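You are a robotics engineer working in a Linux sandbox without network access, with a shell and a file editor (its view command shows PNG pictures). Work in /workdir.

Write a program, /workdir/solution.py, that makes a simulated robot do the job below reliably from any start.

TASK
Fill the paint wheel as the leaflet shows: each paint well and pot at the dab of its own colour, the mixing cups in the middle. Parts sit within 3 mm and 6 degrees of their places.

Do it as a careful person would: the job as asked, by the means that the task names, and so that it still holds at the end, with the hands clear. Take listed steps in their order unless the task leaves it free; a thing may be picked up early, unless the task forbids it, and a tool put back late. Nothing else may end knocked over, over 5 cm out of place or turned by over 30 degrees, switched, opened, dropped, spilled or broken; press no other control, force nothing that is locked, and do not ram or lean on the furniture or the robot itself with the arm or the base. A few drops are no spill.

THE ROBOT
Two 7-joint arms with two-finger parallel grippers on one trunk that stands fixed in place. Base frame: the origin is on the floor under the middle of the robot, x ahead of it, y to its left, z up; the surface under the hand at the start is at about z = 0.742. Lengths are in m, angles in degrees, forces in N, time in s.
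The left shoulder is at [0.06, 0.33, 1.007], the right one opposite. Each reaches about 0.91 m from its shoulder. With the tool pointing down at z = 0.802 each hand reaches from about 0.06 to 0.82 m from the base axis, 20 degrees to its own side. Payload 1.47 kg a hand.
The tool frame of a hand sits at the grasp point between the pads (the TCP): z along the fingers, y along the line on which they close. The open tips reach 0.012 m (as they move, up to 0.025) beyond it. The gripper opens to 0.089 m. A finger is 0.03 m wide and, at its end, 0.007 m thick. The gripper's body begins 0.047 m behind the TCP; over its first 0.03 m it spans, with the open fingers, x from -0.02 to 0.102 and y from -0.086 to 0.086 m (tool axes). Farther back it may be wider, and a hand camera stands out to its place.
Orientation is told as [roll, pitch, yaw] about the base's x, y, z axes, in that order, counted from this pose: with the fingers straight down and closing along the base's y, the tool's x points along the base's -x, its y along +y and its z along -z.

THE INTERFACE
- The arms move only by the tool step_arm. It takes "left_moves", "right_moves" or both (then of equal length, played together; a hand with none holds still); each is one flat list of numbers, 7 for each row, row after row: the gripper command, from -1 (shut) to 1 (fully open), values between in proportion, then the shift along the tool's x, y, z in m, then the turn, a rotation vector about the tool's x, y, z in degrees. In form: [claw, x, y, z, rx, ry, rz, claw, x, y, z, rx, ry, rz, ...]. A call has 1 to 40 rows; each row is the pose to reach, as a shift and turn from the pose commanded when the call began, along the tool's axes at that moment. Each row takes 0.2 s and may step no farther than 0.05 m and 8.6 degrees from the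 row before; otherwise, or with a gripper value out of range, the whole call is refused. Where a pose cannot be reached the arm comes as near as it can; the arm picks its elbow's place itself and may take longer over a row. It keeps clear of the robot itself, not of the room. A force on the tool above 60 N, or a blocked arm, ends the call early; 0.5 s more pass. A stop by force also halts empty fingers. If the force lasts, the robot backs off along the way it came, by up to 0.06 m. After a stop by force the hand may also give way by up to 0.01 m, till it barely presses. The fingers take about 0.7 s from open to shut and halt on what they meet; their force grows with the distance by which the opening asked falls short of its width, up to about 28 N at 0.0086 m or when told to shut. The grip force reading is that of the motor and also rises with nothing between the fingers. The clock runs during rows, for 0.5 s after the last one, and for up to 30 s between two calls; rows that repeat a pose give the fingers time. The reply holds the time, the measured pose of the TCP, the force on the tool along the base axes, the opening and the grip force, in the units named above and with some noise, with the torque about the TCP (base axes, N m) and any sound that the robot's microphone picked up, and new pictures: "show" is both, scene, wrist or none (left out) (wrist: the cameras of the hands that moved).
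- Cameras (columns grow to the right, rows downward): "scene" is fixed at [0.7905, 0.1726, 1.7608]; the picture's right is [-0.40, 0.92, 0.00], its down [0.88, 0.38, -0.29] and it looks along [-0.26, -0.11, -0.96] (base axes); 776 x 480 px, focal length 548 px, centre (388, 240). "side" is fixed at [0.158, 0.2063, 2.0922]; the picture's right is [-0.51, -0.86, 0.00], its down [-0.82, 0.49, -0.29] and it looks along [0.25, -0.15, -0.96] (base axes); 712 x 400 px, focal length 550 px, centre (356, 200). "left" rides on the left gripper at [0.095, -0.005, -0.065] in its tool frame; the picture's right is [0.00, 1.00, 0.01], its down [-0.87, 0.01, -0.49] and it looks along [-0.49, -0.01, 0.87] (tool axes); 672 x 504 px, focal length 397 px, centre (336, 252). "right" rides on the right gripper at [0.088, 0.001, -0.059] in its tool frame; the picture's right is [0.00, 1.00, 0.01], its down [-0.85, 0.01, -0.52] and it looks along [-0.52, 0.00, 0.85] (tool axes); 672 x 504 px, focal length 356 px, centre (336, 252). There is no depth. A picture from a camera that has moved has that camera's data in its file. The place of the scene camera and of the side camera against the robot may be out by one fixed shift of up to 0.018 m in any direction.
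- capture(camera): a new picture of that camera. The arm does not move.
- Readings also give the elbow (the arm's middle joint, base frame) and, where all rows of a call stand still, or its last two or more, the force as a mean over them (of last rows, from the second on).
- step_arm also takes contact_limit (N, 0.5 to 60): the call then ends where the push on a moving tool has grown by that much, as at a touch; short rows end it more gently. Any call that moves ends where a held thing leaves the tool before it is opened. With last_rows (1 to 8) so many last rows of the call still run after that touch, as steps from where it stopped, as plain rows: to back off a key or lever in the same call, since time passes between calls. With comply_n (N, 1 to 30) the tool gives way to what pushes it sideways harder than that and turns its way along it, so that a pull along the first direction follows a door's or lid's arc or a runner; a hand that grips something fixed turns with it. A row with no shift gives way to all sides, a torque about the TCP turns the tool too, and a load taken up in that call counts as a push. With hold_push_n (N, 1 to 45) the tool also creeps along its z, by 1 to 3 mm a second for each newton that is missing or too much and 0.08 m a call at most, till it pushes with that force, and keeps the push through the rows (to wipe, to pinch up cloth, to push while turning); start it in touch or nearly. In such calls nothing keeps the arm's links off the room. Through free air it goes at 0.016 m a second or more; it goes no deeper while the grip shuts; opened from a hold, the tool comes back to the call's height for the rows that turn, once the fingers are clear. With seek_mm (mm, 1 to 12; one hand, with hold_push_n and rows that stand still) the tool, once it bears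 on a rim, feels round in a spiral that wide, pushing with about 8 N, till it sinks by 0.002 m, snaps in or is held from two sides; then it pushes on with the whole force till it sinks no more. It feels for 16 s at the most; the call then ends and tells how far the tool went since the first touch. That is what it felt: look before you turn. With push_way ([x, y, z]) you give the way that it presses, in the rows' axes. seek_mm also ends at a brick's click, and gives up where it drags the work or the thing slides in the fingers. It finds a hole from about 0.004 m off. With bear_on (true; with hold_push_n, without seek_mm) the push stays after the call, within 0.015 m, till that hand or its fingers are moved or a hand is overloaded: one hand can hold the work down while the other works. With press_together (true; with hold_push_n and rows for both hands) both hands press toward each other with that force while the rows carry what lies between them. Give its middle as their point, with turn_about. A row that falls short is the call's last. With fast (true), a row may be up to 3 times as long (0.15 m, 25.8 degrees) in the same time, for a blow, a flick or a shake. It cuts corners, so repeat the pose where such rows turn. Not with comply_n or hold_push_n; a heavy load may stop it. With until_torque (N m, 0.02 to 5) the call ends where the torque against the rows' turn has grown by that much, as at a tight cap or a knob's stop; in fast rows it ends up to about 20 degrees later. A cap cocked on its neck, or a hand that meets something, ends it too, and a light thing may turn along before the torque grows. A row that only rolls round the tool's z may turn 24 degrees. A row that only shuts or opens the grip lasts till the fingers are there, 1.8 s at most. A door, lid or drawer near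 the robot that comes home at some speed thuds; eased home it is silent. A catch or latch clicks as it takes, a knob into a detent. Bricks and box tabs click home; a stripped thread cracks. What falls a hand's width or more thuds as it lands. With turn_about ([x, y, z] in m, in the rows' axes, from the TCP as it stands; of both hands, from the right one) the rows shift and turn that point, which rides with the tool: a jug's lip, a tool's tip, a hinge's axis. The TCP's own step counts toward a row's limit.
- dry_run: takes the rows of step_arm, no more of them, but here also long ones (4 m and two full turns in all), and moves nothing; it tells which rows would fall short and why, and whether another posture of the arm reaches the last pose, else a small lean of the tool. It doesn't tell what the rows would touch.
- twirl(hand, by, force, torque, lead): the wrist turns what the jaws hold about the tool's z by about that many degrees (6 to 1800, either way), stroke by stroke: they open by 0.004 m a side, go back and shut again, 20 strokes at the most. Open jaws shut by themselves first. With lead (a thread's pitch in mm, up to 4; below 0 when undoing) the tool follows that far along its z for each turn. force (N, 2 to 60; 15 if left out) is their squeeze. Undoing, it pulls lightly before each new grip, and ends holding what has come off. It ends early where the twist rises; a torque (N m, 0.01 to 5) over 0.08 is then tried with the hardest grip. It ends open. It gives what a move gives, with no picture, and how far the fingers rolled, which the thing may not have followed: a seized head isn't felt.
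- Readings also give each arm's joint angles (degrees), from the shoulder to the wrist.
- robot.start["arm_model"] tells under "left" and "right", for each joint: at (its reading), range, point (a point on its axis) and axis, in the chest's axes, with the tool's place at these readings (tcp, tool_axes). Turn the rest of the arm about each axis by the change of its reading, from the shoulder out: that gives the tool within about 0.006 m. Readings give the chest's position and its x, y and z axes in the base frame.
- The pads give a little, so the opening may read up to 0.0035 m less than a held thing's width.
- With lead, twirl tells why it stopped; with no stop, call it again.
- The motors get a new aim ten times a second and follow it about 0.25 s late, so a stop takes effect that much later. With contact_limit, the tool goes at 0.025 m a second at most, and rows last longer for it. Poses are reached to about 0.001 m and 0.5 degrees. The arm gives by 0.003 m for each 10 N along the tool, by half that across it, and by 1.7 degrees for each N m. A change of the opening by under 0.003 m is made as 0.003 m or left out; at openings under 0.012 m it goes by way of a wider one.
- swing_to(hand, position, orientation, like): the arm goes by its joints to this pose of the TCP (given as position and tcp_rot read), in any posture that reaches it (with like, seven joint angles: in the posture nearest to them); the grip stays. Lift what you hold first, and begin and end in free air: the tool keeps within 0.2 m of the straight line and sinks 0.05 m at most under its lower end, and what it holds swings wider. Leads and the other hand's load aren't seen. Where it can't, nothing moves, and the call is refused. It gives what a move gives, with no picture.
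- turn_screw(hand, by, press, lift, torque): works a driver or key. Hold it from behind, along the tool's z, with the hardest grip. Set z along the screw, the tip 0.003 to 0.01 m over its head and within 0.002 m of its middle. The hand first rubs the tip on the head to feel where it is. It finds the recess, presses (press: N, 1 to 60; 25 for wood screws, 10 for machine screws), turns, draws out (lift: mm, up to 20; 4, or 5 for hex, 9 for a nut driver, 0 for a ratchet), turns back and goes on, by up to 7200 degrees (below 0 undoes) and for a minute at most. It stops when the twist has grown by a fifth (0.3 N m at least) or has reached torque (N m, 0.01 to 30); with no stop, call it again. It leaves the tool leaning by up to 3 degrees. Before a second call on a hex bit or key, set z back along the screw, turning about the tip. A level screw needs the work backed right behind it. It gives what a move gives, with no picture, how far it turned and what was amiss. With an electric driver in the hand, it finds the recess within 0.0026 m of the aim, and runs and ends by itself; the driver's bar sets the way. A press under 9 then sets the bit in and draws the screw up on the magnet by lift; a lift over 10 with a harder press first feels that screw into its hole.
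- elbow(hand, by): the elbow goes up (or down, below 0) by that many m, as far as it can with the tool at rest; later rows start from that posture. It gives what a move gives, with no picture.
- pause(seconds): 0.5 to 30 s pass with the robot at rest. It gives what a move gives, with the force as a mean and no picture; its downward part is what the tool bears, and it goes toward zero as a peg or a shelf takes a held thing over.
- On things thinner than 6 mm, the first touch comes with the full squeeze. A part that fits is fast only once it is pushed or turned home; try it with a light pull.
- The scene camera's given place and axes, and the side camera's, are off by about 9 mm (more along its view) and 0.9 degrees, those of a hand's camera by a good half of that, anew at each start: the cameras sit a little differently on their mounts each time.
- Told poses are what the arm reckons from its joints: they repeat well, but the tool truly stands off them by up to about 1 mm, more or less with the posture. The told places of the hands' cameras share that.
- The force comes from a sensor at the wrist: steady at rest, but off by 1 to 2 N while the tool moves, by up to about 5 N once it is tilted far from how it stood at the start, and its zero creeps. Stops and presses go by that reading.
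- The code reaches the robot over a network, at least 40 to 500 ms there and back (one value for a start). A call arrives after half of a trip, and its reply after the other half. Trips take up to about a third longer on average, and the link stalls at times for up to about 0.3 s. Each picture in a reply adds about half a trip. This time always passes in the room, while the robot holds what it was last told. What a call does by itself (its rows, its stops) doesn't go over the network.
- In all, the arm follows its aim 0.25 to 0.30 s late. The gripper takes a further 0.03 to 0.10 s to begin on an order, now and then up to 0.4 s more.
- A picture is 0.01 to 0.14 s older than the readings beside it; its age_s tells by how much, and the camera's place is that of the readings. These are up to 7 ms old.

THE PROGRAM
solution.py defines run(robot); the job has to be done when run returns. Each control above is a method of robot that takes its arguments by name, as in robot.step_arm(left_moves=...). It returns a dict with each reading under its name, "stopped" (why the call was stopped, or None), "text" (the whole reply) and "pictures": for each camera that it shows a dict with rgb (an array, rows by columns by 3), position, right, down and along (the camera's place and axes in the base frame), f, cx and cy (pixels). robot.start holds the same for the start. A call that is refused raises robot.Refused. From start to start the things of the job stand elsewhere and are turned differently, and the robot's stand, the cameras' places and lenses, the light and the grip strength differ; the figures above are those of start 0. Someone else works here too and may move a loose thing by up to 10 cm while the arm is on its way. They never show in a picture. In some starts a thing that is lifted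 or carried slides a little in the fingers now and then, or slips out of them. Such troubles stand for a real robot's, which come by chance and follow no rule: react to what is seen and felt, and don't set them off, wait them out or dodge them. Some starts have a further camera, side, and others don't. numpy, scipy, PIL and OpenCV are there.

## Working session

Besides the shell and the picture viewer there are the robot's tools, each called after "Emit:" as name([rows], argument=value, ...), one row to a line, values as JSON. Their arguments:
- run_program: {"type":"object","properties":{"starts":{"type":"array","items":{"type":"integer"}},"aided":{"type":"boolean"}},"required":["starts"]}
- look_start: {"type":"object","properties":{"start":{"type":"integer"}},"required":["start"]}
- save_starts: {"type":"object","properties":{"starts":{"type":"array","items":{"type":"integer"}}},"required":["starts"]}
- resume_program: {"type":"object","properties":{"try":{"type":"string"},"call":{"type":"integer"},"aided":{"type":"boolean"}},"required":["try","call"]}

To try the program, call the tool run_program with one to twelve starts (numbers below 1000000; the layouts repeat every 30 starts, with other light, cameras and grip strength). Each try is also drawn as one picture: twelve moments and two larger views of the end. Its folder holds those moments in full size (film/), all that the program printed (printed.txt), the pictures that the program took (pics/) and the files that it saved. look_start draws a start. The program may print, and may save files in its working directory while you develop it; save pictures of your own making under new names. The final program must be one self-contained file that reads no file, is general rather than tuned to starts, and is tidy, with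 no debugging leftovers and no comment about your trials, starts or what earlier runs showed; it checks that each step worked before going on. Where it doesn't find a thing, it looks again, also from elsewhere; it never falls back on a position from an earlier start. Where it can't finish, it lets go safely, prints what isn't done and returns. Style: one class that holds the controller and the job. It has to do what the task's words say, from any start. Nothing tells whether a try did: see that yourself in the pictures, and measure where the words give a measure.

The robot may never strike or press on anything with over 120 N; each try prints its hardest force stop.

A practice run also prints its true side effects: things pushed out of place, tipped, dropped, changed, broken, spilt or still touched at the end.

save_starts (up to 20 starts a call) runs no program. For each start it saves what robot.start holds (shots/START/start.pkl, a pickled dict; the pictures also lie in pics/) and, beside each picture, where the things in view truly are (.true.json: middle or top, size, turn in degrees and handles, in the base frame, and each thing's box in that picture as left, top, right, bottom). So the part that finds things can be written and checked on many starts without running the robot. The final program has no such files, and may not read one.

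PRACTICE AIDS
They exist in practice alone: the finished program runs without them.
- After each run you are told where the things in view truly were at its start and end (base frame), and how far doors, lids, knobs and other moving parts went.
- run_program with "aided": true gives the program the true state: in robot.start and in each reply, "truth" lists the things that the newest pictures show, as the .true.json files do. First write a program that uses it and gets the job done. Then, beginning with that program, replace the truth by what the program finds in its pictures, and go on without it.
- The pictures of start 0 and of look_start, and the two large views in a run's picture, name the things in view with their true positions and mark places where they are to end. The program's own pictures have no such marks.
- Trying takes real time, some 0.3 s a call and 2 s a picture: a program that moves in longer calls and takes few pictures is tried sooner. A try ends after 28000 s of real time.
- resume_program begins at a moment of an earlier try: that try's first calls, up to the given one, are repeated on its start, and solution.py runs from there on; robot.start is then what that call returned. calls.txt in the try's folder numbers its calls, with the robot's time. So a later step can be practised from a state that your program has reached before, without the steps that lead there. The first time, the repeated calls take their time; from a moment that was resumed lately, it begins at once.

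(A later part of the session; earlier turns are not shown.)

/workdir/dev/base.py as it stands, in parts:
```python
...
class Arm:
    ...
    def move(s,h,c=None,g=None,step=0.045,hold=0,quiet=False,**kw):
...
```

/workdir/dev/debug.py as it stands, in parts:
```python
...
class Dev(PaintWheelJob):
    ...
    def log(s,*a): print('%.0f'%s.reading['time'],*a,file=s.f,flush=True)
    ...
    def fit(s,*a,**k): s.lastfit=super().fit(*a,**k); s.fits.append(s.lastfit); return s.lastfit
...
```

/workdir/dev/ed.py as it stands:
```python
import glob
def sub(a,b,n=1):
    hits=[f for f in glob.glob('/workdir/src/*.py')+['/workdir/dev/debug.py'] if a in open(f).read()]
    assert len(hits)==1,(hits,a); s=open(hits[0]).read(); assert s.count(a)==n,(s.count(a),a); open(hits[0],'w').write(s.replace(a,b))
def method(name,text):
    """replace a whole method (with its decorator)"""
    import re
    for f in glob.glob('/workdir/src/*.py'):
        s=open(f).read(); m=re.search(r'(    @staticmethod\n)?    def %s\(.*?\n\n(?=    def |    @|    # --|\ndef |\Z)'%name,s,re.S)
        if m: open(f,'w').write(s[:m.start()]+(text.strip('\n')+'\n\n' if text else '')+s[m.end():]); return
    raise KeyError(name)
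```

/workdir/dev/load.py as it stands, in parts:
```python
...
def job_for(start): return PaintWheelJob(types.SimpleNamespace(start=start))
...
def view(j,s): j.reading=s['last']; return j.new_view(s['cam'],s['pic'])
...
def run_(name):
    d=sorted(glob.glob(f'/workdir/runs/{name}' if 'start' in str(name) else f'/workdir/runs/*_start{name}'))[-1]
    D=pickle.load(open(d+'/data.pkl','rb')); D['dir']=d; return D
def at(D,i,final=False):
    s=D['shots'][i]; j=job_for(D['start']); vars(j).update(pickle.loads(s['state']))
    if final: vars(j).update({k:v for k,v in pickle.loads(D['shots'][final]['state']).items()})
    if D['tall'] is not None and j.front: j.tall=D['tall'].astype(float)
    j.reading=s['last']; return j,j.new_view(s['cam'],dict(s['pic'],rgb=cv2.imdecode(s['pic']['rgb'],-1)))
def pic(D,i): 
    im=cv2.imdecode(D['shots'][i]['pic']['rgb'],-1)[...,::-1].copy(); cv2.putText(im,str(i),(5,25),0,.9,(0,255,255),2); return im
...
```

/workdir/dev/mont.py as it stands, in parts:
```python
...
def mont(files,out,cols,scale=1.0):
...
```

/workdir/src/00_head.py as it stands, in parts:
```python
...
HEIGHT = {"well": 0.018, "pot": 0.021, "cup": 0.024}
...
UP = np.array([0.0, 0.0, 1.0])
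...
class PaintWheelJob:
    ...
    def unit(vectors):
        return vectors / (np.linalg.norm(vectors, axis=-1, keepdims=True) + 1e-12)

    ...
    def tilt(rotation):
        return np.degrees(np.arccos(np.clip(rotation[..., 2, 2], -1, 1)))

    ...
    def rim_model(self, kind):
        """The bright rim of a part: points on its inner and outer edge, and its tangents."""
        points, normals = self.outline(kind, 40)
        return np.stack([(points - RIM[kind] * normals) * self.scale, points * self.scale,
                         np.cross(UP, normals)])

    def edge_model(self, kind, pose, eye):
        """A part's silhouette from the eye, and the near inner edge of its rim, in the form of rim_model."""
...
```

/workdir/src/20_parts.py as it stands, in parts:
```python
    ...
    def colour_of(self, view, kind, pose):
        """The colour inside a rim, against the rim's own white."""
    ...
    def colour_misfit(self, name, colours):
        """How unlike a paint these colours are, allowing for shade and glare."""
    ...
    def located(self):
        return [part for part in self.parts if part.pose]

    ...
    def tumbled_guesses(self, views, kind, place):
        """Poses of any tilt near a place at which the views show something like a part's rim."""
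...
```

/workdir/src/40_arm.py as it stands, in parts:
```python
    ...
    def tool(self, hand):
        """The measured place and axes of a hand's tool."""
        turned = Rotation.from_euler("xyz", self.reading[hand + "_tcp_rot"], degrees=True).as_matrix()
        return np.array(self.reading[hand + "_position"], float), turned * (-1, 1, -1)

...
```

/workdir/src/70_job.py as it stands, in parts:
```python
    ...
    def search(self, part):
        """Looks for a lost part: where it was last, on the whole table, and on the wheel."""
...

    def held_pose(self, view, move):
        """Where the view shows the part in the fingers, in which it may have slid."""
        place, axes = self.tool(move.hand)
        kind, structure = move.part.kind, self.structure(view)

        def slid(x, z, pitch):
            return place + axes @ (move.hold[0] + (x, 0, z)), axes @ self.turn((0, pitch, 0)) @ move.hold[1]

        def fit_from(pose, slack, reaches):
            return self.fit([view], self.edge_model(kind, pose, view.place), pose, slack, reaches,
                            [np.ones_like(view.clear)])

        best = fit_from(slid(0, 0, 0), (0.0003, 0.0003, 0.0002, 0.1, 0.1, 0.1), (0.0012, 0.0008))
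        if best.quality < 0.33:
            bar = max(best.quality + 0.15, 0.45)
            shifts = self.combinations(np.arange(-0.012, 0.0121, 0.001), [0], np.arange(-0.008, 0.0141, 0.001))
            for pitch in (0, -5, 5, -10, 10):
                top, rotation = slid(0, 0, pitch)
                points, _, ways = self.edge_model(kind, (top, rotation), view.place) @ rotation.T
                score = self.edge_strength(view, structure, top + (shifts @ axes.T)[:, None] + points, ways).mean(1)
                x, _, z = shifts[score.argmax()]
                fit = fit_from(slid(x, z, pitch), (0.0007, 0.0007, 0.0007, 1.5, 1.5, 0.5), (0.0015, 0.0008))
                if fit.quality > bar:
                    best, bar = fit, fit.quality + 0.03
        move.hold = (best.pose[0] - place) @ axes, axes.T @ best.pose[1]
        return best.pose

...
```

Emit:
run_program(starts=[0,4,6,7,19,20], aided=true)

```text
start 0: the program ran to its end; ended at 1197 s after 653 calls; force stops 0; side effects: none; picture: runs/012_start0/film.png
truly, at the start (base frame, m): paint wheel base middle [0.529, 0.074, 0.752], turned 82.0 degrees; lemon yellow paint well middle [0.784, -0.203, 0.751], turned 91.0 degrees; ochre paint well middle [0.683, -0.249, 0.751], turned -76.0 degrees; orange paint well middle [0.679, 0.32, 0.751], turned -149.0 degrees; scarlet paint well middle [0.556, -0.1, 0.751], turned -4.0 degrees; rose paint well middle [0.716, -0.173, 0.751], turned 174.0 degrees; violet paint well middle [0.651, -0.124, 0.751], turned 148.0 degrees; ultramarine paint well middle [0.448, 0.325, 0.751], turned 112.0 degrees; turquoise paint well middle [0.643, 0.26, 0.751], turned -153.0 degrees; sap green paint well middle [0.479, -0.177, 0.751], turned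 75.0 degrees; umber paint well middle [0.737, 0.405, 0.751], turned 5.0 degrees; pale grey paint well middle [0.353, 0.377, 0.751], turned 168.0 degrees; lamp black paint well middle [0.498, -0.273, 0.751], turned 164.0 degrees; sky blue gouache pot middle [0.585, 0.318, 0.753], turned -74.0 degrees; mint green gouache pot middle [0.558, -0.288, 0.753], turned -154.0 degrees; crimson gouache pot middle [0.345, 0.281, 0.753], turned -55.0 degrees
truly, at the end (base frame, m): paint wheel base middle [0.529, 0.074, 0.752], turned 82.0 degrees; lemon yellow paint well middle [0.438, 0.087, 0.763], turned 172.0 degrees; ochre paint well middle [0.457, 0.13, 0.763], turned -38.0 degrees; orange paint well middle [0.494, 0.158, 0.763], turned -68.0 degrees; scarlet paint well middle [0.542, 0.165, 0.763], turned 83.0 degrees; rose paint well middle [0.585, 0.146, 0.763], turned -127.0 degrees; violet paint well middle [0.613, 0.108, 0.763], turned -157.0 degrees; ultramarine paint well middle [0.62, 0.062, 0.763], turned -8.0 degrees; turquoise paint well middle [0.601, 0.018, 0.763], turned 142.0 degrees; sap green paint well middle [0.564, -0.011, 0.763], turned 112.0 degrees; umber paint well middle [0.517, -0.016, 0.763], turned -98.0 degrees; pale grey paint well middle [0.473, 0.002, 0.763], turned -127.0 degrees; lamp black paint well middle [0.445, 0.039, 0.763], turned -157.0 degrees; sky blue gouache pot middle [0.438, 0.194, 0.765], turned -96.0 degrees; mint green gouache pot middle [0.409, -0.017, 0.765], turned -113.0 degrees; crimson gouache pot middle [0.62, -0.046, 0.765], turned -122.0 degrees
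The paint wheel is filled.
243:SLIP; 243:NOTSEATED; 243:search lemon yellow; 267:found z38 t0; 377:slid violet 8mm 4deg; 413:high rose; 417:slid rose 8mm 5deg; 474:slid pale grey 7mm 5deg; 482:NOTSEATED; 482:search pale grey; 499:notfound; 514:notfound; 539:notfound; 630:notfound; 646:notfound; 671:notfound; 710:slid umber 10mm 4deg; 718:NOTSEATED; 718:search umber; 741:found z34 t17; 792:slid sap green 10mm 2deg; 801:NOTSEATED; 801:search sap green; 819:found z34 t15; 843:high sap green; 849:high sap green; 856:high sap green; 865:slid sap green 4mm 1deg; 875:search sap green; 899:found z31 t1; 935:high sand; 943:high sand; 1006:SLIP; 1006:NOTSEATED; 1006:search mint green; 1024:found z22 t0; 1142:slid mixing 7mm 1de cpu 65

start 4: the program ran to its end; ended at 879 s after 560 calls; force stops 0; side effects: none; picture: runs/012_start4/film.png
truly, at the start (base frame, m): paint wheel base middle [0.676, 0.022, 0.751], turned -85.0 degrees; lemon yellow paint well middle [0.826, 0.313, 0.751], turned 19.0 degrees; ochre paint well middle [0.565, -0.387, 0.751], turned 135.0 degrees; orange paint well middle [0.678, 0.317, 0.751], turned -82.0 degrees; scarlet paint well middle [0.519, 0.212, 0.751], turned 168.0 degrees; rose paint well middle [0.663, -0.205, 0.751], turned -115.0 degrees; violet paint well middle [0.46, 0.316, 0.751], turned 106.0 degrees; ultramarine paint well middle [0.494, -0.194, 0.751], turned 69.0 degrees; turquoise paint well middle [0.756, -0.225, 0.751], turned 143.0 degrees; sap green paint well middle [0.611, 0.306, 0.751], turned -113.0 degrees; umber paint well middle [0.654, 0.205, 0.751], turned 178.0 degrees; pale grey paint well middle [0.735, 0.249, 0.751], turned -33.0 degrees; lamp black paint well middle [0.72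, -0.364, 0.751], turned -143.0 degrees; sky blue gouache pot middle [0.496, -0.087, 0.752], turned -118.0 degrees; mint green gouache pot middle [0.869, 0.382, 0.752], turned -174.0 degrees; crimson gouache pot middle [0.689, 0.38, 0.752], turned -155.0 degrees
truly, at the end (base frame, m): paint wheel base middle [0.676, 0.022, 0.751], turned -85.0 degrees; lemon yellow paint well middle [0.772, 0.031, 0.763], turned 5.0 degrees; ochre paint well middle [0.764, -0.018, 0.763], turned 155.0 degrees; orange paint well middle [0.731, -0.056, 0.763], turned -55.0 degrees; scarlet paint well middle [0.685, -0.073, 0.763], turned -85.0 degrees; rose paint well middle [0.636, -0.065, 0.763], turned -115.0 degrees; violet paint well middle [0.598, -0.034, 0.763], turned 35.0 degrees; ultramarine paint well middle [0.581, 0.014, 0.763], turned -175.0 degrees; turquoise paint well middle [0.589, 0.063, 0.763], turned 156.0 degrees; sap green paint well middle [0.622, 0.101, 0.763], turned -55.0 degrees; umber paint well middle [0.668, 0.118, 0.763], turned -84.0 degrees; pale grey paint well middle [0.717, 0.109, 0.763], turned -114.0 degrees; lamp black paint well middle [0.755, 0.078, 0.763], turned -145.0 degrees; sky blue gouache pot middle [0.798, -0.079, 0.765], turned -67.0 degrees; mint green gouache pot middle [0.778, 0.144, 0.765], turned -168.0 degrees; crimson gouache pot middle [0.555, 0.123, 0.765], turned 180.0 degrees
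The paint wheel is filled.
194:high orange; 259:high lemon yellow; 394:stage lamp black; 429:high lamp black; 436:high lamp black; 444:high lamp black; 473:high lamp black; 481:high lamp black; 488:high lamp black; 516:high lamp black; 524:high lamp black; 530:high lamp black; 560:high lamp black; 595:high pale grey; 602:high pale grey; 609:high pale grey; 711:high sand; 764:high mint green cpu 28

start 6: the program ran to its end; ended at 774 s after 424 calls; force stops 0; side effects: none; picture: runs/012_start6/film.png
truly, at the start (base frame, m): paint wheel base middle [0.602, -0.032, 0.742], turned 73.0 degrees; lemon yellow paint well middle [0.764, -0.369, 0.742], turned -107.0 degrees; ochre paint well middle [0.775, 0.114, 0.742], turned -76.0 degrees; orange paint well middle [0.439, -0.209, 0.742], turned 133.0 degrees; scarlet paint well middle [0.711, 0.139, 0.742], turned -97.0 degrees; rose paint well middle [0.492, -0.245, 0.742], turned -59.0 degrees; violet paint well middle [0.786, -0.157, 0.742], turned 78.0 degrees; ultramarine paint well middle [0.83, 0.036, 0.742], turned 28.0 degrees; turquoise paint well middle [0.696, 0.28, 0.742], turned 95.0 degrees; sap green paint well middle [0.745, 0.236, 0.742], turned 87.0 degrees; umber paint well middle [0.84, 0.205, 0.742], turned -153.0 degrees; pale grey paint well middle [0.669, 0.23, 0.742], turned 155.0 degrees; lamp black paint well middle [0.619, 0.265, 0.742], turned 35.0 degrees; sky blue gouache pot middle [0.635, -0.215, 0.743], turned 97.0 degrees; mint green gouache pot middle [0.789, -0.259, 0.743], turned 21.0 degrees; crimson gouache pot middle [0.556, -0.244, 0.743], turned -11.0 degrees
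truly, at the end (base frame, m): paint wheel base middle [0.602, -0.032, 0.742], turned 73.0 degrees; lemon yellow paint well middle [0.517, -0.006, 0.754], turned -17.0 degrees; ochre paint well middle [0.541, 0.032, 0.754], turned 133.0 degrees; orange paint well middle [0.582, 0.055, 0.754], turned 103.0 degrees; scarlet paint well middle [0.627, 0.053, 0.754], turned -106.0 degrees; rose paint well middle [0.667, 0.029, 0.754], turned 43.0 degrees; violet paint well middle [0.689, -0.011, 0.754], turned -166.0 degrees; ultramarine paint well middle [0.687, -0.058, 0.754], turned -17.0 degrees; turquoise paint well middle [0.663, -0.097, 0.754], turned 133.0 degrees; sap green paint well middle [0.622, -0.119, 0.754], turned 104.0 degrees; umber paint well middle [0.577, -0.117, 0.754], turned 74.0 degrees; pale grey paint well middle [0.537, -0.093, 0.754], turned 43.0 degrees; lamp black paint well middle [0.515, -0.053, 0.754], turned 14.0 degrees; sky blue gouache pot middle [0.533, 0.097, 0.755], turned 156.0 degrees; mint green gouache pot middle [0.473, -0.102, 0.755], turned 49.0 degrees; crimson gouache pot middle [0.672, -0.161, 0.755], turned -12.0 degrees
The paint wheel is filled.
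173:high scarlet; 181:high scarlet; 217:high orange; 226:high orange cpu 23

start 7: the program ran to its end; ended at 857 s after 468 calls; force stops 0; side effects: none; picture: runs/012_start7/film.png
truly, at the start (base frame, m): paint wheel base middle [0.671, 0.075, 0.748], turned -105.0 degrees; lemon yellow paint well middle [0.629, 0.362, 0.747], turned 0.0 degrees; ochre paint well middle [0.666, 0.268, 0.747], turned -93.0 degrees; orange paint well middle [0.738, -0.245, 0.747], turned -27.0 degrees; scarlet paint well middle [0.615, 0.43, 0.747], turned 81.0 degrees; rose paint well middle [0.697, 0.367, 0.747], turned -25.0 degrees; violet paint well middle [0.456, -0.133, 0.747], turned -96.0 degrees; ultramarine paint well middle [0.577, -0.294, 0.747], turned 33.0 degrees; turquoise paint well middle [0.706, -0.17, 0.747], turned -78.0 degrees; sap green paint well middle [0.561, -0.132, 0.747], turned 99.0 degrees; umber paint well middle [0.646, -0.113, 0.747], turned 34.0 degrees; pale grey paint well middle [0.82, -0.329, 0.747], turned 140.0 degrees; lamp black paint well middle [0.564, 0.289, 0.747], turned -87.0 degrees; sky blue gouache pot middle [0.784, 0.335, 0.749], turned 174.0 degrees; mint green gouache pot middle [0.657, -0.185, 0.749], turned 148.0 degrees; crimson gouache pot middle [0.792, 0.255, 0.749], turned -143.0 degrees
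truly, at the end (base frame, m): paint wheel base middle [0.671, 0.075, 0.748], turned -105.0 degrees; lemon yellow paint well middle [0.76, 0.05, 0.76], turned -16.0 degrees; ochre paint well middle [0.737, 0.009, 0.76], turned -45.0 degrees; orange paint well middle [0.694, -0.014, 0.76], turned -76.0 degrees; scarlet paint well middle [0.647, -0.014, 0.76], turned 75.0 degrees; rose paint well middle [0.605, 0.009, 0.76], turned -135.0 degrees; violet paint well middle [0.582, 0.051, 0.76], turned -165.0 degrees; ultramarine paint well middle [0.582, 0.099, 0.76], turned 165.0 degrees; turquoise paint well middle [0.606, 0.141, 0.76], turned -46.0 degrees; sap green paint well middle [0.648, 0.165, 0.76], turned 104.0 degrees; umber paint well middle [0.696, 0.163, 0.76], turned 75.0 degrees; pale grey paint well middle [0.737, 0.14, 0.76], turned -135.0 degrees; lamp black paint well middle [0.761, 0.099, 0.76], turned 15.0 degrees; sky blue gouache pot middle [0.747, -0.058, 0.761], turned 143.0 degrees; mint green gouache pot middle [0.804, 0.151, 0.761], turned 177.0 degrees; crimson gouache pot middle [0.596, 0.207, 0.761], turned 173.0 degrees
The paint wheel is filled.
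180:high scarlet; 188:high scarlet; 197:high scarlet; 350:high turquoise; 394:high ultramarine; 582:high umber; 592:high umber; 652:high sand cpu 24

start 19: the program ran to its end; ended at 699 s after 434 calls; force stops 0; side effects: none; picture: runs/012_start19/film.png
truly, at the start (base frame, m): paint wheel base middle [0.653, 0.149, 0.748], turned -82.0 degrees; lemon yellow paint well middle [0.73, -0.19, 0.747], turned 112.0 degrees; ochre paint well middle [0.634, -0.139, 0.747], turned 133.0 degrees; orange paint well middle [0.599, -0.269, 0.747], turned 55.0 degrees; scarlet paint well middle [0.883, -0.134, 0.747], turned 157.0 degrees; rose paint well middle [0.382, -0.067, 0.747], turned -63.0 degrees; violet paint well middle [0.665, -0.067, 0.747], turned 150.0 degrees; ultramarine paint well middle [0.383, 0.079, 0.747], turned 87.0 degrees; turquoise paint well middle [0.505, 0.345, 0.747], turned 20.0 degrees; sap green paint well middle [0.598, 0.332, 0.747], turned -65.0 degrees; umber paint well middle [0.6, 0.42, 0.747], turned -74.0 degrees; pale grey paint well middle [0.555, 0.495, 0.747], turned -90.0 degrees; lamp black paint well middle [0.429, 0.272, 0.747], turned -1.0 degrees; sky blue gouache pot middle [0.738, 0.418, 0.749], turned 64.0 degrees; mint green gouache pot middle [0.728, 0.353, 0.749], turned -100.0 degrees; crimson gouache pot middle [0.832, -0.065, 0.749], turned -84.0 degrees
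truly, at the end (base frame, m): paint wheel base middle [0.653, 0.149, 0.748], turned -82.0 degrees; lemon yellow paint well middle [0.743, 0.161, 0.759], turned 8.0 degrees; ochre paint well middle [0.737, 0.114, 0.759], turned 158.0 degrees; orange paint well middle [0.709, 0.077, 0.759], turned 128.0 degrees; scarlet paint well middle [0.665, 0.059, 0.759], turned -82.0 degrees; rose paint well middle [0.619, 0.064, 0.759], turned -113.0 degrees; violet paint well middle [0.582, 0.093, 0.759], turned -142.0 degrees; ultramarine paint well middle [0.563, 0.136, 0.759], turned 8.0 degrees; turquoise paint well middle [0.569, 0.182, 0.759], turned -22.0 degrees; sap green paint well middle [0.598, 0.22, 0.759], turned -52.0 degrees; umber paint well middle [0.64, 0.238, 0.759], turned -82.0 degrees; pale grey paint well middle [0.686, 0.233, 0.759], turned -112.0 degrees; lamp black paint well middle [0.725, 0.204, 0.759], turned 38.0 degrees; sky blue gouache pot middle [0.773, 0.059, 0.761], turned 42.0 degrees; mint green gouache pot middle [0.743, 0.268, 0.761], turned -107.0 degrees; crimson gouache pot middle [0.533, 0.238, 0.761], turned -16.0 degrees
The paint wheel is filled.
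214:slid ochre 8mm 4deg; 222:NOTSEATED; 222:search ochre; 241:found z35 t12; 282:stage lemon yellow cpu 35

start 20: the program ran to its end; ended at 945 s after 553 calls; force stops 0; side effects: none; picture: runs/012_start20/film.png
truly, at the start (base frame, m): paint wheel base middle [0.687, 0.104, 0.74], turned -89.0 degrees; lemon yellow paint well middle [0.513, -0.059, 0.74], turned -43.0 degrees; ochre paint well middle [0.823, -0.141, 0.74], turned 101.0 degrees; orange paint well middle [0.744, -0.107, 0.74], turned -6.0 degrees; scarlet paint well middle [0.883, -0.134, 0.74], turned 136.0 degrees; rose paint well middle [0.674, -0.146, 0.74], turned -27.0 degrees; violet paint well middle [0.571, 0.336, 0.74], turned -11.0 degrees; ultramarine paint well middle [0.8, 0.284, 0.74], turned -98.0 degrees; turquoise paint well middle [0.433, 0.353, 0.74], turned -86.0 degrees; sap green paint well middle [0.698, 0.365, 0.74], turned -10.0 degrees; umber paint well middle [0.536, -0.149, 0.74], turned 135.0 degrees; pale grey paint well middle [0.763, 0.423, 0.74], turned -70.0 degrees; lamp black paint well middle [0.593, -0.12, 0.74], turned -142.0 degrees; sky blue gouache pot middle [0.485, 0.421, 0.741], turned 123.0 degrees; mint green gouache pot middle [0.45, -0.013, 0.741], turned 77.0 degrees; crimson gouache pot middle [0.618, -0.265, 0.741], turned -176.0 degrees
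truly, at the end (base frame, m): paint wheel base middle [0.687, 0.104, 0.74], turned -89.0 degrees; lemon yellow paint well middle [0.777, 0.106, 0.752], turned 1.0 degrees; ochre paint well middle [0.765, 0.061, 0.752], turned 151.0 degrees; orange paint well middle [0.733, 0.028, 0.752], turned -59.0 degrees; scarlet paint well middle [0.689, 0.014, 0.752], turned 91.0 degrees; rose paint well middle [0.644, 0.026, 0.752], turned -119.0 degrees; violet paint well middle [0.611, 0.058, 0.752], turned -149.0 degrees; ultramarine paint well middle [0.597, 0.102, 0.752], turned -178.0 degrees; turquoise paint well middle [0.609, 0.148, 0.752], turned -29.0 degrees; sap green paint well middle [0.641, 0.181, 0.752], turned -59.0 degrees; umber paint well middle [0.685, 0.194, 0.752], turned 91.0 degrees; pale grey paint well middle [0.731, 0.183, 0.752], turned -119.0 degrees; lamp black paint well middle [0.764, 0.151, 0.752], turned -149.0 degrees; sky blue gouache pot middle [0.793, 0.001, 0.753], turned 139.0 degrees; mint green gouache pot middle [0.79, 0.211, 0.753], turned 153.0 degrees; crimson gouache pot middle [0.581, 0.207, 0.753], turned -70.0 degrees
The paint wheel is filled.
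252:notake lemon yellow; 252:search lemon yellow; 275:found z19 t1; 302:slid lemon yellow 10mm 4deg; 310:NOTSEATED; 310:search lemon yellow; 331:found z34 t12; 407:high ultramarine; 414:high ultramarine; 422:high ultramarine; 462:high ultramarine; 469:high ultramarine; 477:high ultramarine; 486:slid ultramarine 7mm 6deg; 721:high sand; 759:high crimson; 767:high crimson; 812:high mint green; 893:slid mixing 2mm 1deg cpu 33
```

```bash
cd /workdir/dev && cat >> load.py <<'E'
def tru(D,i,name):
    t=D['shots'][i]['truth'] or []
    t=[x for x in (t['things'] if isinstance(t,dict) else t) if x['name'].startswith(name)]
    return t[0] if t else None
E
cat > t10.py <<'E'
from load import *
for st in (0,4,19,20):
    D=run_(st); out=[]; last=None
    for i,s in enumerate(D['shots']):
        if s['tag']=='ref': ref=i; last=None
        if 'held' in s:
            p,m=pickle.loads(s['held']); j=job_for(D['start']); r=[]
            for k in (ref,i):
                j.reading=D['shots'][k]['last']; pl,ax=j.tool(m.hand); t=tru(D,k,p.name)
                if t: r.append(((np.array(t['centre'])-pl)@ax*1000,t['tilt'],ax))
            if len(r)==2:
                d=r[1][0]-r[0][0]
                if np.linalg.norm(d)>1.7 and (last is None or np.linalg.norm(d-last)>1.7): print(st,i,p.name,d.round(1),(r[1][2]@d).round(1),'tilt',r[0][1],r[1][1],'lean %.0f'%j.tilt(-r[1][2]))
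                last=d
E
python3 t10.py; grep -B9 -m2 "high scarlet" ../runs/012_start6/log.txt | cut -c1-170; grep -B6 -m3 "high lamp" ../runs/012_start4/log.txt | cut -c1-170
```

```text
0 49 violet [0.6 0.2 2.9] [-0.2  1.  -2.8] tilt 0 2 lean 7
0 62 pale grey [1.8 0.2 0.2] [ 1.3 -1.3  0.2] tilt 0 0 lean 14
0 92 umber [-1.   0.3  3.1] [-0.6 -0.2 -3.2] tilt 0 1 lean 7
0 103 sap green [-0.2 -0.8  4.4] [-0.4  0.7 -4.4] tilt 1 0 lean 0
0 110 sap green [ 80.9 -45.5  41.8] [ 57.5  72.9 -41.8] tilt 16 16 lean 0
0 111 sap green [ 77.8 -45.9  41.7] [ 54.7  72.6 -40.5] tilt 16 15 lean 1
0 112 sap green [ 77.  -45.6  44.8] [ 53.7  71.9 -44.1] tilt 16 0 lean 0
0 113 sap green [18.3 -3.8 66. ] [ -3.4  -2.3 -68.5] tilt 16 0 lean 14
4 75 lamp black [-1.3  0.1  3.3] [-0.2  0.5 -3.5] tilt 0 1 lean 14
19 39 lemon yellow [-1.2 -1.6 -0.7] [-0.8  1.8  0.7] tilt 0 0 lean 0
19 83 crimson [-1.6  0.5  0.2] [ 0.3 -1.4 -1. ] tilt 0 0 lean 28
20 37 lemon yellow [-0.3 -0.3  2.6] [ 0.4  0.3 -2.6] tilt 0 1 lean 15
20 52 ultramarine [-1.3 -0.3  2.1] [ 0.3  0.8 -2.3] tilt 0 3 lean 14
20 59 ultramarine [-1.7  0.9  2.8] [-0.9  1.  -3.1] tilt 0 4 lean 14
146 plan scarlet left cost 0.7 seat [ 0.711  0.14   0.764  0.001  0.001 -6.624] [  0.628   0.054   0.776   0.      0.    -16.626] w 0.0396 room 0.0261 0.0065 0.1s
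156   look 18 left
160   step left {'contact_limit': 5} err [-0.3 -0.1 -0.2] F [-0.3, -0.5, 0.1] 0.0559 
162   jaws 0.0316 0.0397 27.6 [-0.1, -0.6, 2.5]
162   look 19 left
168   look 20 left
168   held q0.59 best 0.59 [-0.1  0.1 -0. ] [ 0. -0. -0.]
168   wheel q0.97 n163 [-0.8 -0.  -0.3] [0.02 0.   0.01]
173   step left {'contact_limit': 9} err [-0.4  0.2  4.1] F [-0.2, -0.4, 0.0] 0.0397 stopped in row 10 (left hand): the force on the tool changed
173 !! high scarlet
176   look 21 left
176   held q0.69 best 0.69 [ 0.1 -0.1  0.1] [ 0. -0. -0.]
176   wheel q0.95 n160 [ 0.3 -0.2 -0.1] [0.02 0.01 0.02]
181   step left {'contact_limit': 9} err [-0.3 -0.4  4.5] F [-0.3, -0.1, -0.1] 0.0397 stopped in row 10 (left hand): the force on the tool changed
181 !! high scarlet
419   jaws 0.0347 0.0427 24.7 [0.1, 0.0, -0.1]
419   look 57 left
424   look 58 left
424   held q0.77 best 0.77 [-0.4 -0.1  0. ] [-0.  0.  0.]
424   wheel q0.72 n110 [-0.1  0.1 -0.1] [ 0.   -0.02 -0.13]
429   step left {'contact_limit': 9} err [0.3 0.3 5.1] F [-4.6, 1.7, 6.4] 0.0427 
429 !! high lamp black
432   look 59 left
432   held q0.76 best 0.76 [0.1 0.1 0.2] [ 0.  0. -0.]
432   wheel q0.76 n116 [-0.2 -0.2 -0.3] [ 0.   -0.02 -0.  ]
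436   step left {'contact_limit': 9} err [0.1 0.5 5. ] F [-3.6, 1.2, 6.3] 0.0427 
436 !! high lamp black
440   look 60 left
440   held q0.74 best 0.74 [-0.2  0.1  0.1] [-0.  0.  0.]
440   wheel q0.73 n112 [-0.1  0.1 -0.2] [ 0.   -0.02 -0.  ]
444   step left {'contact_limit': 9} err [0.2 0.4 5. ] F [-2.9, 1.2, 5.4] 0.0427 
444 !! high lamp black
```

```bash
cd /workdir && for s in 6 7 4; do echo == $s; grep -h "contact_limit': 9" runs/012_start$s/log.txt | sed "s/step//; s/{'contact_limit': 9} err//; s/stopped in row/S/; s/(.*//; s/0\.0[0-9]* *S/S/; s/ 0\.0[0-9]* *$//; s/left/L/; s/right/R/" | tr -s ' ' | paste - - ; done; grep -m3 -i "force on the tool changed" runs/012_start6/calls.txt | cut -c1-600; sed -n 60,64p runs/012_start6/calls.txt | cut -c1-300
```

```text
== 6
173 L [-0.4 0.2 4.1] F [-0.2, -0.4, 0.0] S 10 	181 L [-0.3 -0.4 4.5] F [-0.3, -0.1, -0.1] S 10 
189 L [-0.3 0.1 1. ] F [0.2, -0.9, 2.0]	217 R [0.3 0.5 4.5] F [-3.7, -2.8, 6.3]
226 R [0.3 0.6 4.8] F [-3.0, -2.7, 6.6]	234 R [-0.3 0.4 1.6] F [-1.2, -1.3, 3.2]
270 L [-0. -0.3 1.5] F [-1.5, 0.9, 3.4]	306 R [-0. 0.2 1.9] F [-0.6, -0.8, 2.8]
337 L [ 0. -0. 0.5] F [-1.5, 0.1, 2.5]	373 R [-0.1 -0.4 1.3] F [-0.1, -0.3, 2.3]
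404 R [-0.4 0.3 1.6] F [-0.8, -1.1, 2.3]	434 R [ 0.1 -0.2 1. ] F [-0.4, -0.7, 2.8]
465 L [-0.4 0. 0.8] F [-0.6, 1.6, 2.8]	501 L [-0.3 0.2 0.9] F [-0.8, -0.2, 2.3]
536 L [ 0.1 -0.6 0.9] F [-1.6, -0.8, 2.6]	566 L [-0.3 -0.1 1.1] F [-0.4, -0.1, 1.7]
601 R [-0.6 -0.1 0.8] F [-0.2, -0.6, 1.6]	624 R [0.5 0. 1.3] F [-1.3, -0.6, 2.7]
647 R [-0.3 -0.2 1. ] F [-0.5, -0.6, 2.9]	673 R [-0.3 0.1 1.2] F [0.2, -0.3, 0.9]
702 L [-0.4 -0.3 0.6] F [-0.6, -0.1, 0.8]	733 R [ 0.3 -0.4 1. ] F [-0.2, -0.8, 2.1]
763 R [ 0.2 -0.9 1. ] F [0.5, -0.4, 1.3]	
== 7
180 L [-0.4 -0.4 5.3] F [-2.1, 0.5, 1.1] S 10 	188 L [-0.3 -0.9 5.3] F [-0.5, 0.1, -0.2] S 10 
197 L [-1. -0.4 4.6] F [-0.1, 0.1, -0.2] S 10 	208 L [ 0.5 -0.2 0.5] F [-0.2, 0.2, -0.6]
233 L [0.1 0.4 1.2] F [-1.4, 0.6, 1.8]	263 R [0.1 0.4 1. ] F [0.0, -0.5, 2.1]
296 L [ 0.1 -0.3 1.2] F [-0.8, 0.6, 1.2]	322 L [ 0.1 -0.7 1.8] F [-1.2, 0.0, 2.2]
350 R [ 0.3 -0.3 5. ] F [-0.6, -0.1, 0.1] S 10 	359 R [0.1 0.4 0.6] F [-0.6, -0.8, 1.9]
394 R [ 0.5 -0.2 4.6] F [-0.4, -0.2, -0.5] S 10 	402 R [-0.3 -0.1 0.8] F [0.6, 0.2, 0.4]
440 L [0.4 0. 1.1] F [-1.7, 0.4, 2.6]	476 L [-0.3 -0. 1.1] F [-0.6, 0.1, 0.9]
504 L [-0. -0.5 1.5] F [-1.6, -0.2, 2.5]	545 R [0.9 0.5 1.2] F [0.3, 0.3, 1.7]
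582 L [-0.1 -0.1 4.8] F [-0.7, 0.1, -0.5] S 10 	592 L [-0.2 0.7 4.8] F [-1.1, 0.2, -0.6] S 10 
600 L [-0.5 -0.7 0.8] F [-0.6, 0.4, 1.0]	624 L [-0.5 0.1 1.6] F [-2.0, 0.4, 3.4]
652 R [-0.1 -0.1 4.7] F [-0.5, -1.0, -0.4] S 10 	661 R [-0.3 -0.1 1.4] F [-0.8, -0.7, 2.5]
691 L [ 0.2 -0.4 0.3] F [-0.1, 0.3, -0.7]	717 L [-0.7 0.2 1. ] F [-0.8, -0.5, 0.2]
742 L [-0.1 -0.2 1.1] F [-0.1, 0.4, 0.6]	770 L [-0.1 -0.5 1. ] F [-1.0, 0.5, 0.6]
803 R [0.4 0.1 1.3] F [-0.8, -0.8, 2.7]	844 L [-0.5 -0.3 0.7] F [-0.9, 1.0, 0.7]
== 4
169 L [-0.3 -0. 1.3] F [-0.1, 0.3, 1.7]	194 L [0.5 0.1 5.8] F [-3.9, 2.6, 5.6]
201 L [-0.2 0.2 1.5] F [0.2, -0.2, 2.3]	230 R [-0.1 -0.2 1.7] F [1.4, 0.2, 2.2]
259 L [1. 0.1 5.3] F [-3.6, 2.2, 5.3]	266 L [-0.1 -0.1 0.8] F [0.0, -0.1, 0.1]
292 R [-0.2 0.3 1.6] F [0.5, 0.0, 2.6]	318 R [0.2 0.4 1.4] F [0.4, -0.2, 1.7]
347 L [-0.2 -0.5 1. ] F [0.1, -0.2, 0.7]	372 R [0.4 0.2 1.2] F [0.3, -0.2, 2.4]
400 R [-0.1 0.4 1.3] F [0.4, -0.3, 3.0]	429 L [0.3 0.3 5.1] F [-4.6, 1.7, 6.4]
436 L [0.1 0.5 5. ] F [-3.6, 1.2, 6.3]	444 L [0.2 0.4 5. ] F [-2.9, 1.2, 5.4]
453 L [ 0.3 -0.4 2.7] F [-0.2, 0.2, 2.8]	473 L [0.3 0.5 5.7] F [-4.0, 1.2, 6.3]
481 L [0.5 0.1 5.4] F [-3.9, 1.3, 6.2]	488 L [0.6 0.4 5. ] F [-3.0, 2.0, 6.0]
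497 L [0. 0. 0.6] F [0.3, -0.1, 1.3]	516 L [0.1 0.1 5.2] F [-2.6, 1.8, 6.0]
524 L [0.3 0.3 5.4] F [-3.0, 1.0, 5.4]	530 L [0.5 0.3 4.8] F [-3.0, 1.2, 5.4]
539 L [ 1.4 -0.7 3.2] F [-0.4, 0.6, 5.1]	560 L [0.7 0.3 5.7] F [-3.4, 1.9, 6.1]
567 L [0.2 0.3 0.8] F [-1.1, 0.1, 2.2]	595 L [0.1 0.5 5.1] F [-4.0, 1.3, 5.7]
602 L [0.4 0.3 4.8] F [-3.9, 1.4, 5.5]	609 L [-0.3 0.2 4.3] F [-0.6, 0.1, -0.4] S 10 
620 L [ 0.2 -0.1 -0. ] F [0.1, -0.3, 0.4]	641 L [ 0.3 -0.2 0.6] F [-0.4, 0.0, 1.8]
666 L [0.6 0.1 1.6] F [-1.2, 0.3, 3.4]	686 L [0.6 0.3 1.5] F [-0.8, 0.1, 2.6]
711 R [0. 0.2 5.5] F [0.6, -0.7, -0.2] S 10 	718 R [0.2 0.2 1.7] F [-0.5, -0.9, 3.1]
742 L [ 0.1 -0.4 1.5] F [-0.3, 0.0, 2.2]	764 L [ 0.4 -0.2 5.1] F [-4.6, 1.4, 6.2]
771 L [0.4 0.8 0.9] F [-1.4, 0.2, 2.6]	799 R [0.1 0.1 1.4] F [0.9, -1.0, 1.5]
819 R [-0.1 0.4 2. ] F [0.6, -0.8, 1.9]	840 R [0.5 0.6 1.6] F [0.8, -0.4, 1.0]
863 R [ 0.1 -0.2 1. ] F [-2.2, -0.9, 2.6]	
60 119.1 s swing_to
61 119.4 s capture
62 123.0 s step_arm
63 124.4 s swing_to
64 127.5 s step_arm
```

```bash
cd /workdir/dev && cat > e2.py <<'E'
from ed import *
method('held_pose','''
    def held_pose(self, view, move, level, downward):
        """Where the held part is, if it may have shifted about that far since the hand's camera last showed it."""
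        place, axes = self.tool(move.hand)
        before, rotation = place + axes @ move.seen, axes @ move.hold[1]
        model = self.edge_model(move.part.kind, (before, rotation), view.place)
        ray, across = self.unit(before - view.place), self.unit(np.cross(axes[:, 1], UP))
        leeway = np.diag((level, level, downward)) ** 2
        doubt = np.linalg.inv(leeway + 0.0003 ** 2 * np.eye(3) + 0.003 ** 2 * np.outer(ray, ray))
        starts = np.vstack([np.outer((0, 0.7, 1.4, 2.1, 2.8), -downward * UP), np.outer((-2, -1, 1, 2), level * across)])
        fits = [self.fit([view], model, (before + start, rotation), (0.0002,) * 3 + (0.1,) * 3, (0.0012, 0.0008),
                         [np.ones_like(view.clear)]) for start in starts]
        shifts = np.array([fit.pose[0] - before for fit in fits])
        shift = shifts[np.argmax([fit.quality for fit in fits] - 0.02 * (shifts @ doubt * shifts).sum(1))]
        move.seen = move.seen + shift @ axes
        move.hold = move.hold[0] + leeway @ doubt @ shift @ axes, move.hold[1]
        return place + axes @ move.hold[0], rotation
''')
E
python3 e2.py; cat > t11.py <<'E'
from load import *
E=[]
for st in (0,4,6,7,19,20):
    D=run_(st); out=[]; ref=None
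    for i,s in enumerate(D['shots']):
        if s['tag']=='ref': ref=i
        if 'held' in s and ref:
            p,m=pickle.loads(s['held']); m.seen=m.hold[0]; r=[]; H=[m.hold[0]]
            for k,a in ((ref,(.001,.0002)),(i,(.0003,.0025))):
                j,v=at(D,k); pl,ax=j.tool(m.hand); t=tru(D,k,p.name)
                j.held_pose(v,m,*a); H.append(m.hold[0])
                if t: r.append((np.array(t['centre'])+HEIGHT[p.kind]/2*j.scale*UP-pl)@ax)
            ref=None
            W=np.array([j.unit(np.cross(UP,ax[:,1])),UP])@ax*1000
            e0,e1=W@(H[1]-H[0]),W@(H[2]-H[1])
            t0,t1=(W@(r[0]-H[0]),W@(r[1]-r[0])) if len(r)==2 else (np.full(2,np.nan),)*2
            if abs(e0).max()>1 or abs(e1).max()>1.3 or abs(t1).max()>1.6 or abs(t0[0])>1.8: print(st,i,p.name[:9].ljust(9),'lean %2.0f'%j.tilt(-ax),'grip',e0.round(1),t0.round(1),'carry',e1.round(1),t1.round(1))
            else: E.append(np.r_[e0,e1,t0,t1])
print(len(E),np.nanmean(E,0),np.nanstd(E,0))
E
python3 t11.py
```

```text
0 49 violet    lean  7 grip [ 0.3 -0. ] [ 0.  -2.4] carry [ 0.1 -3.4] [ 0.9 -2.8]
0 62 pale grey lean 14 grip [ 0.9 -0. ] [-0.1 -2.4] carry [ 0.  -1.2] [1.8 0.2]
0 92 umber     lean  7 grip [ 0.7 -0. ] [ 0.2 -2.4] carry [ 0. -2.] [-0.5 -3.2]
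0 99 umber     lean  0 grip [ 1.  -0.3] [ 3.2 -2.5] carry [-0.   0.1] [-1.9  1.2]
0 103 sap green lean  0 grip [ 0.2 -0. ] [-0.3 -1.4] carry [ 0.1 -4.7] [-0.1 -4.4]
0 110 sap green lean  0 grip [0.8 0.1] [-79.9 -22. ] carry [ 0.  -0.4] [ 83.1 -41.5]
0 120 sand      lean 21 grip [-0.8  0. ] [nan nan] carry [ 0.  -1.4] [nan nan]
4 95 umber     lean  0 grip [ 1.2 -0. ] [-0.1 -0.9] carry [-0.   0.4] [ 0.4 -0.6]
4 112 mint gree lean 28 grip [ 0.2 -0. ] [ 0.5 -1. ] carry [ 0.1 -2.6] [ 0.6 -0.4]
6 44 ultramari lean 40 grip [ 0.1 -0. ] [-1.7  2. ] carry [ 0.  -1.6] [-0.2 -0.8]
6 72 sand      lean 14 grip [ 0.1 -0. ] [nan nan] carry [ 0.  -1.3] [nan nan]
6 80 mint gree lean  7 grip [-0.7  0. ] [-0.1  1.5] carry [ 0.  -1.4] [0.  0.5]
6 84 sky blue  lean  0 grip [-0.7  0. ] [-0.1  1.5] carry [ 0.  -1.3] [ 0.1 -0.1]
7 92 sky blue  lean 21 grip [ 0.1 -0. ] [-0.3 -0.8] carry [ 0.  -1.4] [ 0.1 -0.4]
7 104 mixing    lean 35 grip [ 0. -0.] [nan nan] carry [-0.1  1.3] [nan nan]
19 28 ochre     lean 14 grip [ 0.2 -0. ] [-1.9 -0.8] carry [-0.   1.1] [0.6 0.3]
19 59 rose      lean  0 grip [ 0.9 -0. ] [ 1.  -0.9] carry [ 0.  -1.4] [-0.9 -1. ]
20 37 lemon yel lean 15 grip [ 0.5 -0. ] [ 0.7 -1.6] carry [ 0.  -2.4] [ 0.5 -2.6]
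20 44 lemon yel lean 14 grip [ 0.2 -0.1] [ 2.8 -2.5] carry [-0.   0.1] [-2.8  0.5]
20 52 ultramari lean 14 grip [ 0.2 -0. ] [ 0.5 -1.2] carry [ 0. -2.] [-0.7 -2.3]
20 59 ultramari lean 14 grip [ 0.4 -0. ] [ 1.2 -0.8] carry [ 0.  -1.8] [-1.  -3.1]
20 110 sky blue  lean 28 grip [-0.  0.] [-0.1 -1.7] carry [ 0.  -2.3] [ 0.8 -0.1]
20 118 mixing    lean  7 grip [-0.6  0. ] [nan nan] carry [ 0.  -1.3] [nan nan]
104 [ 0.164 -0.01  -0.005  0.06   0.338 -0.59  -0.097  0.017] [0.349 0.02  0.018 0.46  0.572 1.213 0.513 0.531]
```

```bash
cd /workdir/dev && awk '$1>=482 && $1<=700' ../runs/012_start0/log.txt | grep "tumbled\|plan\|sits" | cut -c1-150; awk '$1>=819 && $1<=900' ../runs/012_start0/log.txt | grep -v "wheel q" | cut -c1-130 | head -24; python3 - <<'E'
from load import *
D=run_(0); print(tru(D,64,'pale grey'))
mont([pic(D,i) for i in (64,65,108,109,110,113)],'/workdir/view/a.png',3,.72)
E
```

```text
482   sits pale grey False q0.47 [ 0.2 -0.   1.4] 0.3
499 tumbled pale grey [0.472 0.002 0.768] None 1.9s
514 tumbled pale grey [0.472 0.002 0.768] None 2.5s
539 tumbled pale grey [0.472 0.002 0.768] None 2.9s
630 tumbled pale grey [0.528 0.074 0.768] None 1.8s
646 tumbled pale grey [0.528 0.074 0.768] None 2.4s
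671 tumbled pale grey [0.528 0.074 0.768] None 2.6s
671 plan umber left cost 1.8 seat [ 0.736  0.403  0.779 -0.789  6.977 96.487] [ 0.516 -0.016  0.79   6.937 -0.939 -7.711] w 0.0405 room 0.0310 0.0067 
819   look 107 right
819 tumbled sap green [ 0.564 -0.01   0.768] [0.473 0.003 0.777] 2.3s
819 !! found z34 t15
819 plan sap green right cost 0.8 seat [  0.47    0.005   0.791  11.649  -8.854 143.786] [ 0.564 -0.01   0.788  0.     0.    22.32
824   look 108 right
829   step right {'contact_limit': 5} err [ 0.2 -0.4 -0.4] F [-0.1, 0.5, 0.4] 0.0508 
830   jaws 0.0325 0.0403 21.7 [0.1, 0.2, 0.4]
830   look 109 right
840   look 110 right
840   held q0.37 best 0.37 [0.7 0.3 0.3] [-0. -0.  0.]
843   step right {'contact_limit': 9} err [ 3.   1.3 26.4] F [-0.2, -0.1, 1.3] 0.0403 stopped in row 2 (right hand): the force on 
843 !! high sap green
846   look 111 right
846   held q0.53 best 0.53 [ 0.1 -0.3  0. ] [ 0.  0. -0.]
849   step right {'contact_limit': 9} err [ 0.5  0.3 19.3] F [0.3, 0.3, 0.4] 0.0403 stopped in row 4 (right hand): the force on th
849 !! high sap green
852   look 112 right
852   held q0.47 best 0.47 [0.8 0.2 0.3] [-0. -0.  0.]
856   step right {'contact_limit': 9} err [ 0.7  0.7 20.8] F [-0.2, 0.0, 1.0] 0.0403 stopped in row 3 (right hand): the force on t
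856 !! high sap green
865   look 113 right
865   held q0.26 best 0.91 [-1.2 -0.2  3.9] [ 0.5 -1.1 -0.1]
865 !! slid sap green 4mm 1deg
872   step right {'contact_limit': 9} err [ 0.6 -0.7  1.8] F [1.2, -1.4, 3.6] 0.0403 
{'name': 'pale grey paint well', 'centre': [0.474, 0.001, 0.767], 'size': [0.041, 0.03, 0.018], 'yaw': -126.0, 'tilt': 15, 'foot_top_z': [0.754, 0.78]}
```

View /workdir/view/a.png

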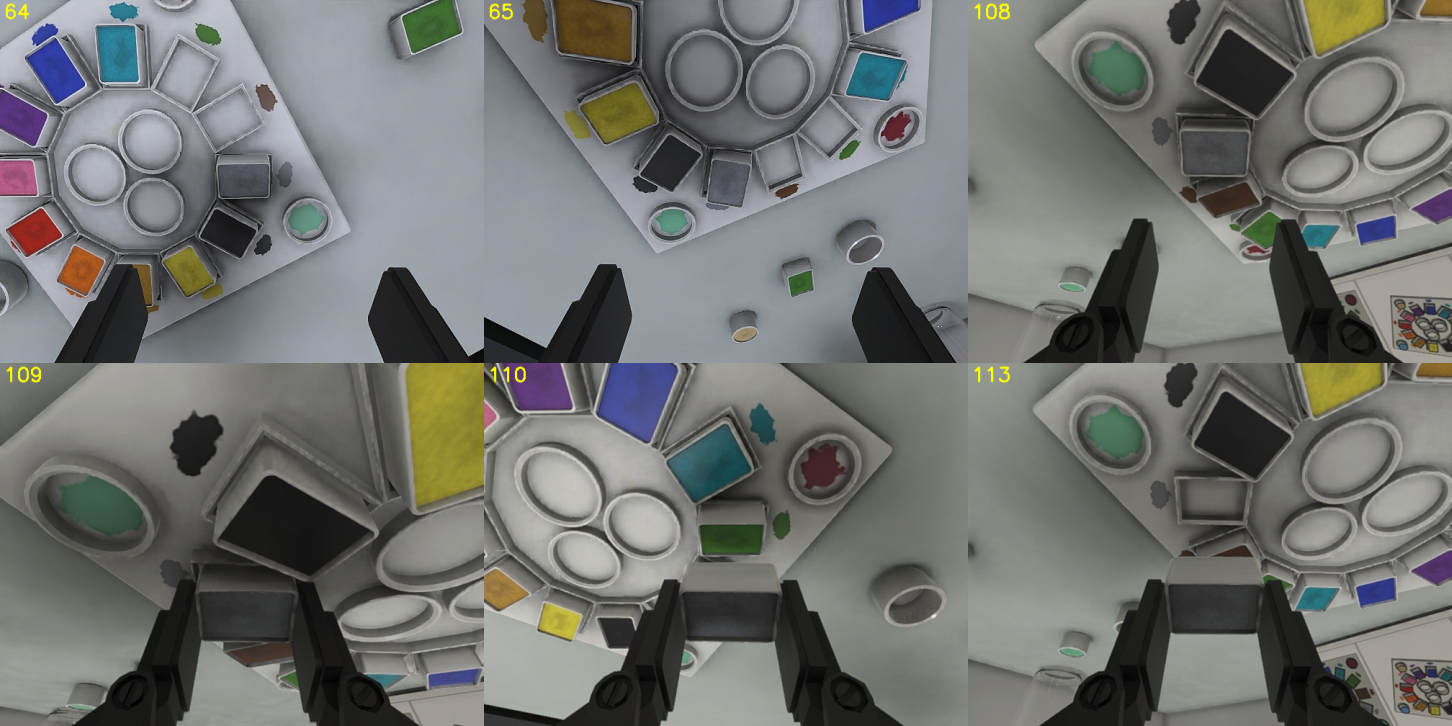

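```bash
cd /workdir/dev && cat >> load.py <<'E'
def tumble_cases(D):
    last=None; seq=[]
    for l in open(D['dir']+'/log.txt'):
        m=re.search(r'look (\d+)',l)
        if m:
            i=int(m.group(1)); seq=(seq if len(seq)<7 else [])+[i] if D['shots'][i]['tag']=='look_round' else []
        m=re.search(r'tumbled ([a-z ]+) \[([^\]]*)\]',l)
        if m: yield m.group(1),np.array(m.group(2).split(),float),list(seq)
E
cat > t12.py <<'E'
from load import *
for st in sys.argv[1:]:
    D=run_(st)
    for name,place,seq in tumble_cases(D):
        if len(seq)!=3: continue
        V=[at(D,i)[1] for i in seq]; j=at(D,seq[-1])[0]; p=[p for p in j.parts if p.name==name][0]; t=tru(D,seq[0],name)
        G=j.tumbled_guesses(V,p.kind,place); out=[]
        others=np.array([q.pose[0] for q in j.located()])
        for k,pose in enumerate(G):
            if np.linalg.norm(others-pose[0],axis=1).min()<.014: continue
            F=[v for v in V if j.unit(v.place-pose[0])@pose[1][:,2]>.15]
            if len(F)<2: continue
            f=j.fit(F,j.rim_model(p.kind),pose,(0.003, 0.003, 0.003, 8, 8, 8)); C=[j.colour_of(v,p.kind,f.pose) for v in F]; C=[c for c in C if c is not None]
            d=np.linalg.norm(f.pose[0]-f.pose[1][:,2]*HEIGHT[p.kind]/2-t['centre'])
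            if C: out.append((f.agreeing,'#%d d%.0f z%.0f t%.0f q%.2f n%d c%.2f/%.2f'%(k,d*1000,(f.pose[0][2]-j.table)*1000,j.tilt(f.pose[1]),f.quality,f.agreeing,j.colour_misfit(name,C),min(j.colour_misfit(q.name,C) for q in j.parts if q.kind==p.kind)),d))
        out.sort(reverse=True)
        print(st,seq[0],name,t['tilt'],'|',[o[1] for o in out if o[2]<.005][:1],'|',[o[1] for o in out if o[2]>.005][:2])
E
python3 t12.py 0 19 20
```

```text
(no output)
```

```bash
cd /workdir/dev && sed -i "s/\['tag'\]=='look_round'/['tag']=='close_views'/" load.py && python3 t12.py 0 19 20
```

```text
0 32 lemon yellow 0 | ['#67 d2 z38 t0 q0.93 n111 c0.15/0.15'] | ['#49 d56 z16 t11 q0.51 n61 c0.53/0.11', '#86 d51 z22 t11 q0.49 n59 c0.53/0.08']
0 64 pale grey 15 | [] | ['#95 d84 z18 t4 q0.38 n45 c0.11/0.11', '#91 d124 z42 t53 q0.40 n38 c0.57/0.14']
0 83 pale grey 15 | [] | ['#113 d151 z47 t61 q0.42 n42 c0.45/0.28', '#66 d148 z33 t66 q0.40 n40 c0.80/0.11']
0 94 umber 17 | ['#10 d2 z34 t17 q0.99 n119 c0.09/0.09'] | ['#102 d49 z34 t15 q0.92 n110 c0.23/0.04', '#105 d93 z45 t73 q0.46 n37 c0.30/0.10']
0 105 sap green 16 | ['#3 d2 z34 t17 q0.91 n109 c0.14/0.14'] | ['#40 d93 z34 t15 q0.99 n118 c0.28/0.03', '#103 d9 z27 t39 q0.34 n41 c0.10/0.10']
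0 115 sap green 0 | ['#7 d3 z31 t1 q0.96 n115 c0.11/0.11'] | ['#55 d92 z31 t0 q0.89 n107 c0.30/0.12', '#90 d10 z20 t42 q0.47 n57 c0.11/0.11']
0 130 mint green 0 | ['#0 d2 z22 t0 q0.93 n112 c0.06/0.06'] | ['#35 d100 z14 t12 q0.42 n50 c0.09/0.09', '#116 d105 z24 t37 q0.34 n38 c0.12/0.12']
19 30 ochre 12 | ['#8 d0 z35 t12 q0.88 n105 c0.12/0.12'] | ['#55 d89 z19 t1 q0.61 n73 c0.39/0.11', '#43 d87 z23 t17 q0.49 n59 c0.39/0.11']
20 32 lemon yellow 0 | ['#0 d2 z19 t1 q0.92 n110 c0.15/0.15'] | ['#5 d6 z19 t2 q0.44 n53 c0.16/0.16', '#64 d46 z50 t92 q0.48 n29 c0.34/0.30']
20 39 lemon yellow 12 | ['#19 d2 z34 t12 q0.87 n104 c0.05/0.05'] | ['#23 d47 z19 t1 q0.47 n57 c0.52/0.12', '#65 d52 z16 t11 q0.42 n50 c0.52/0.11']
```

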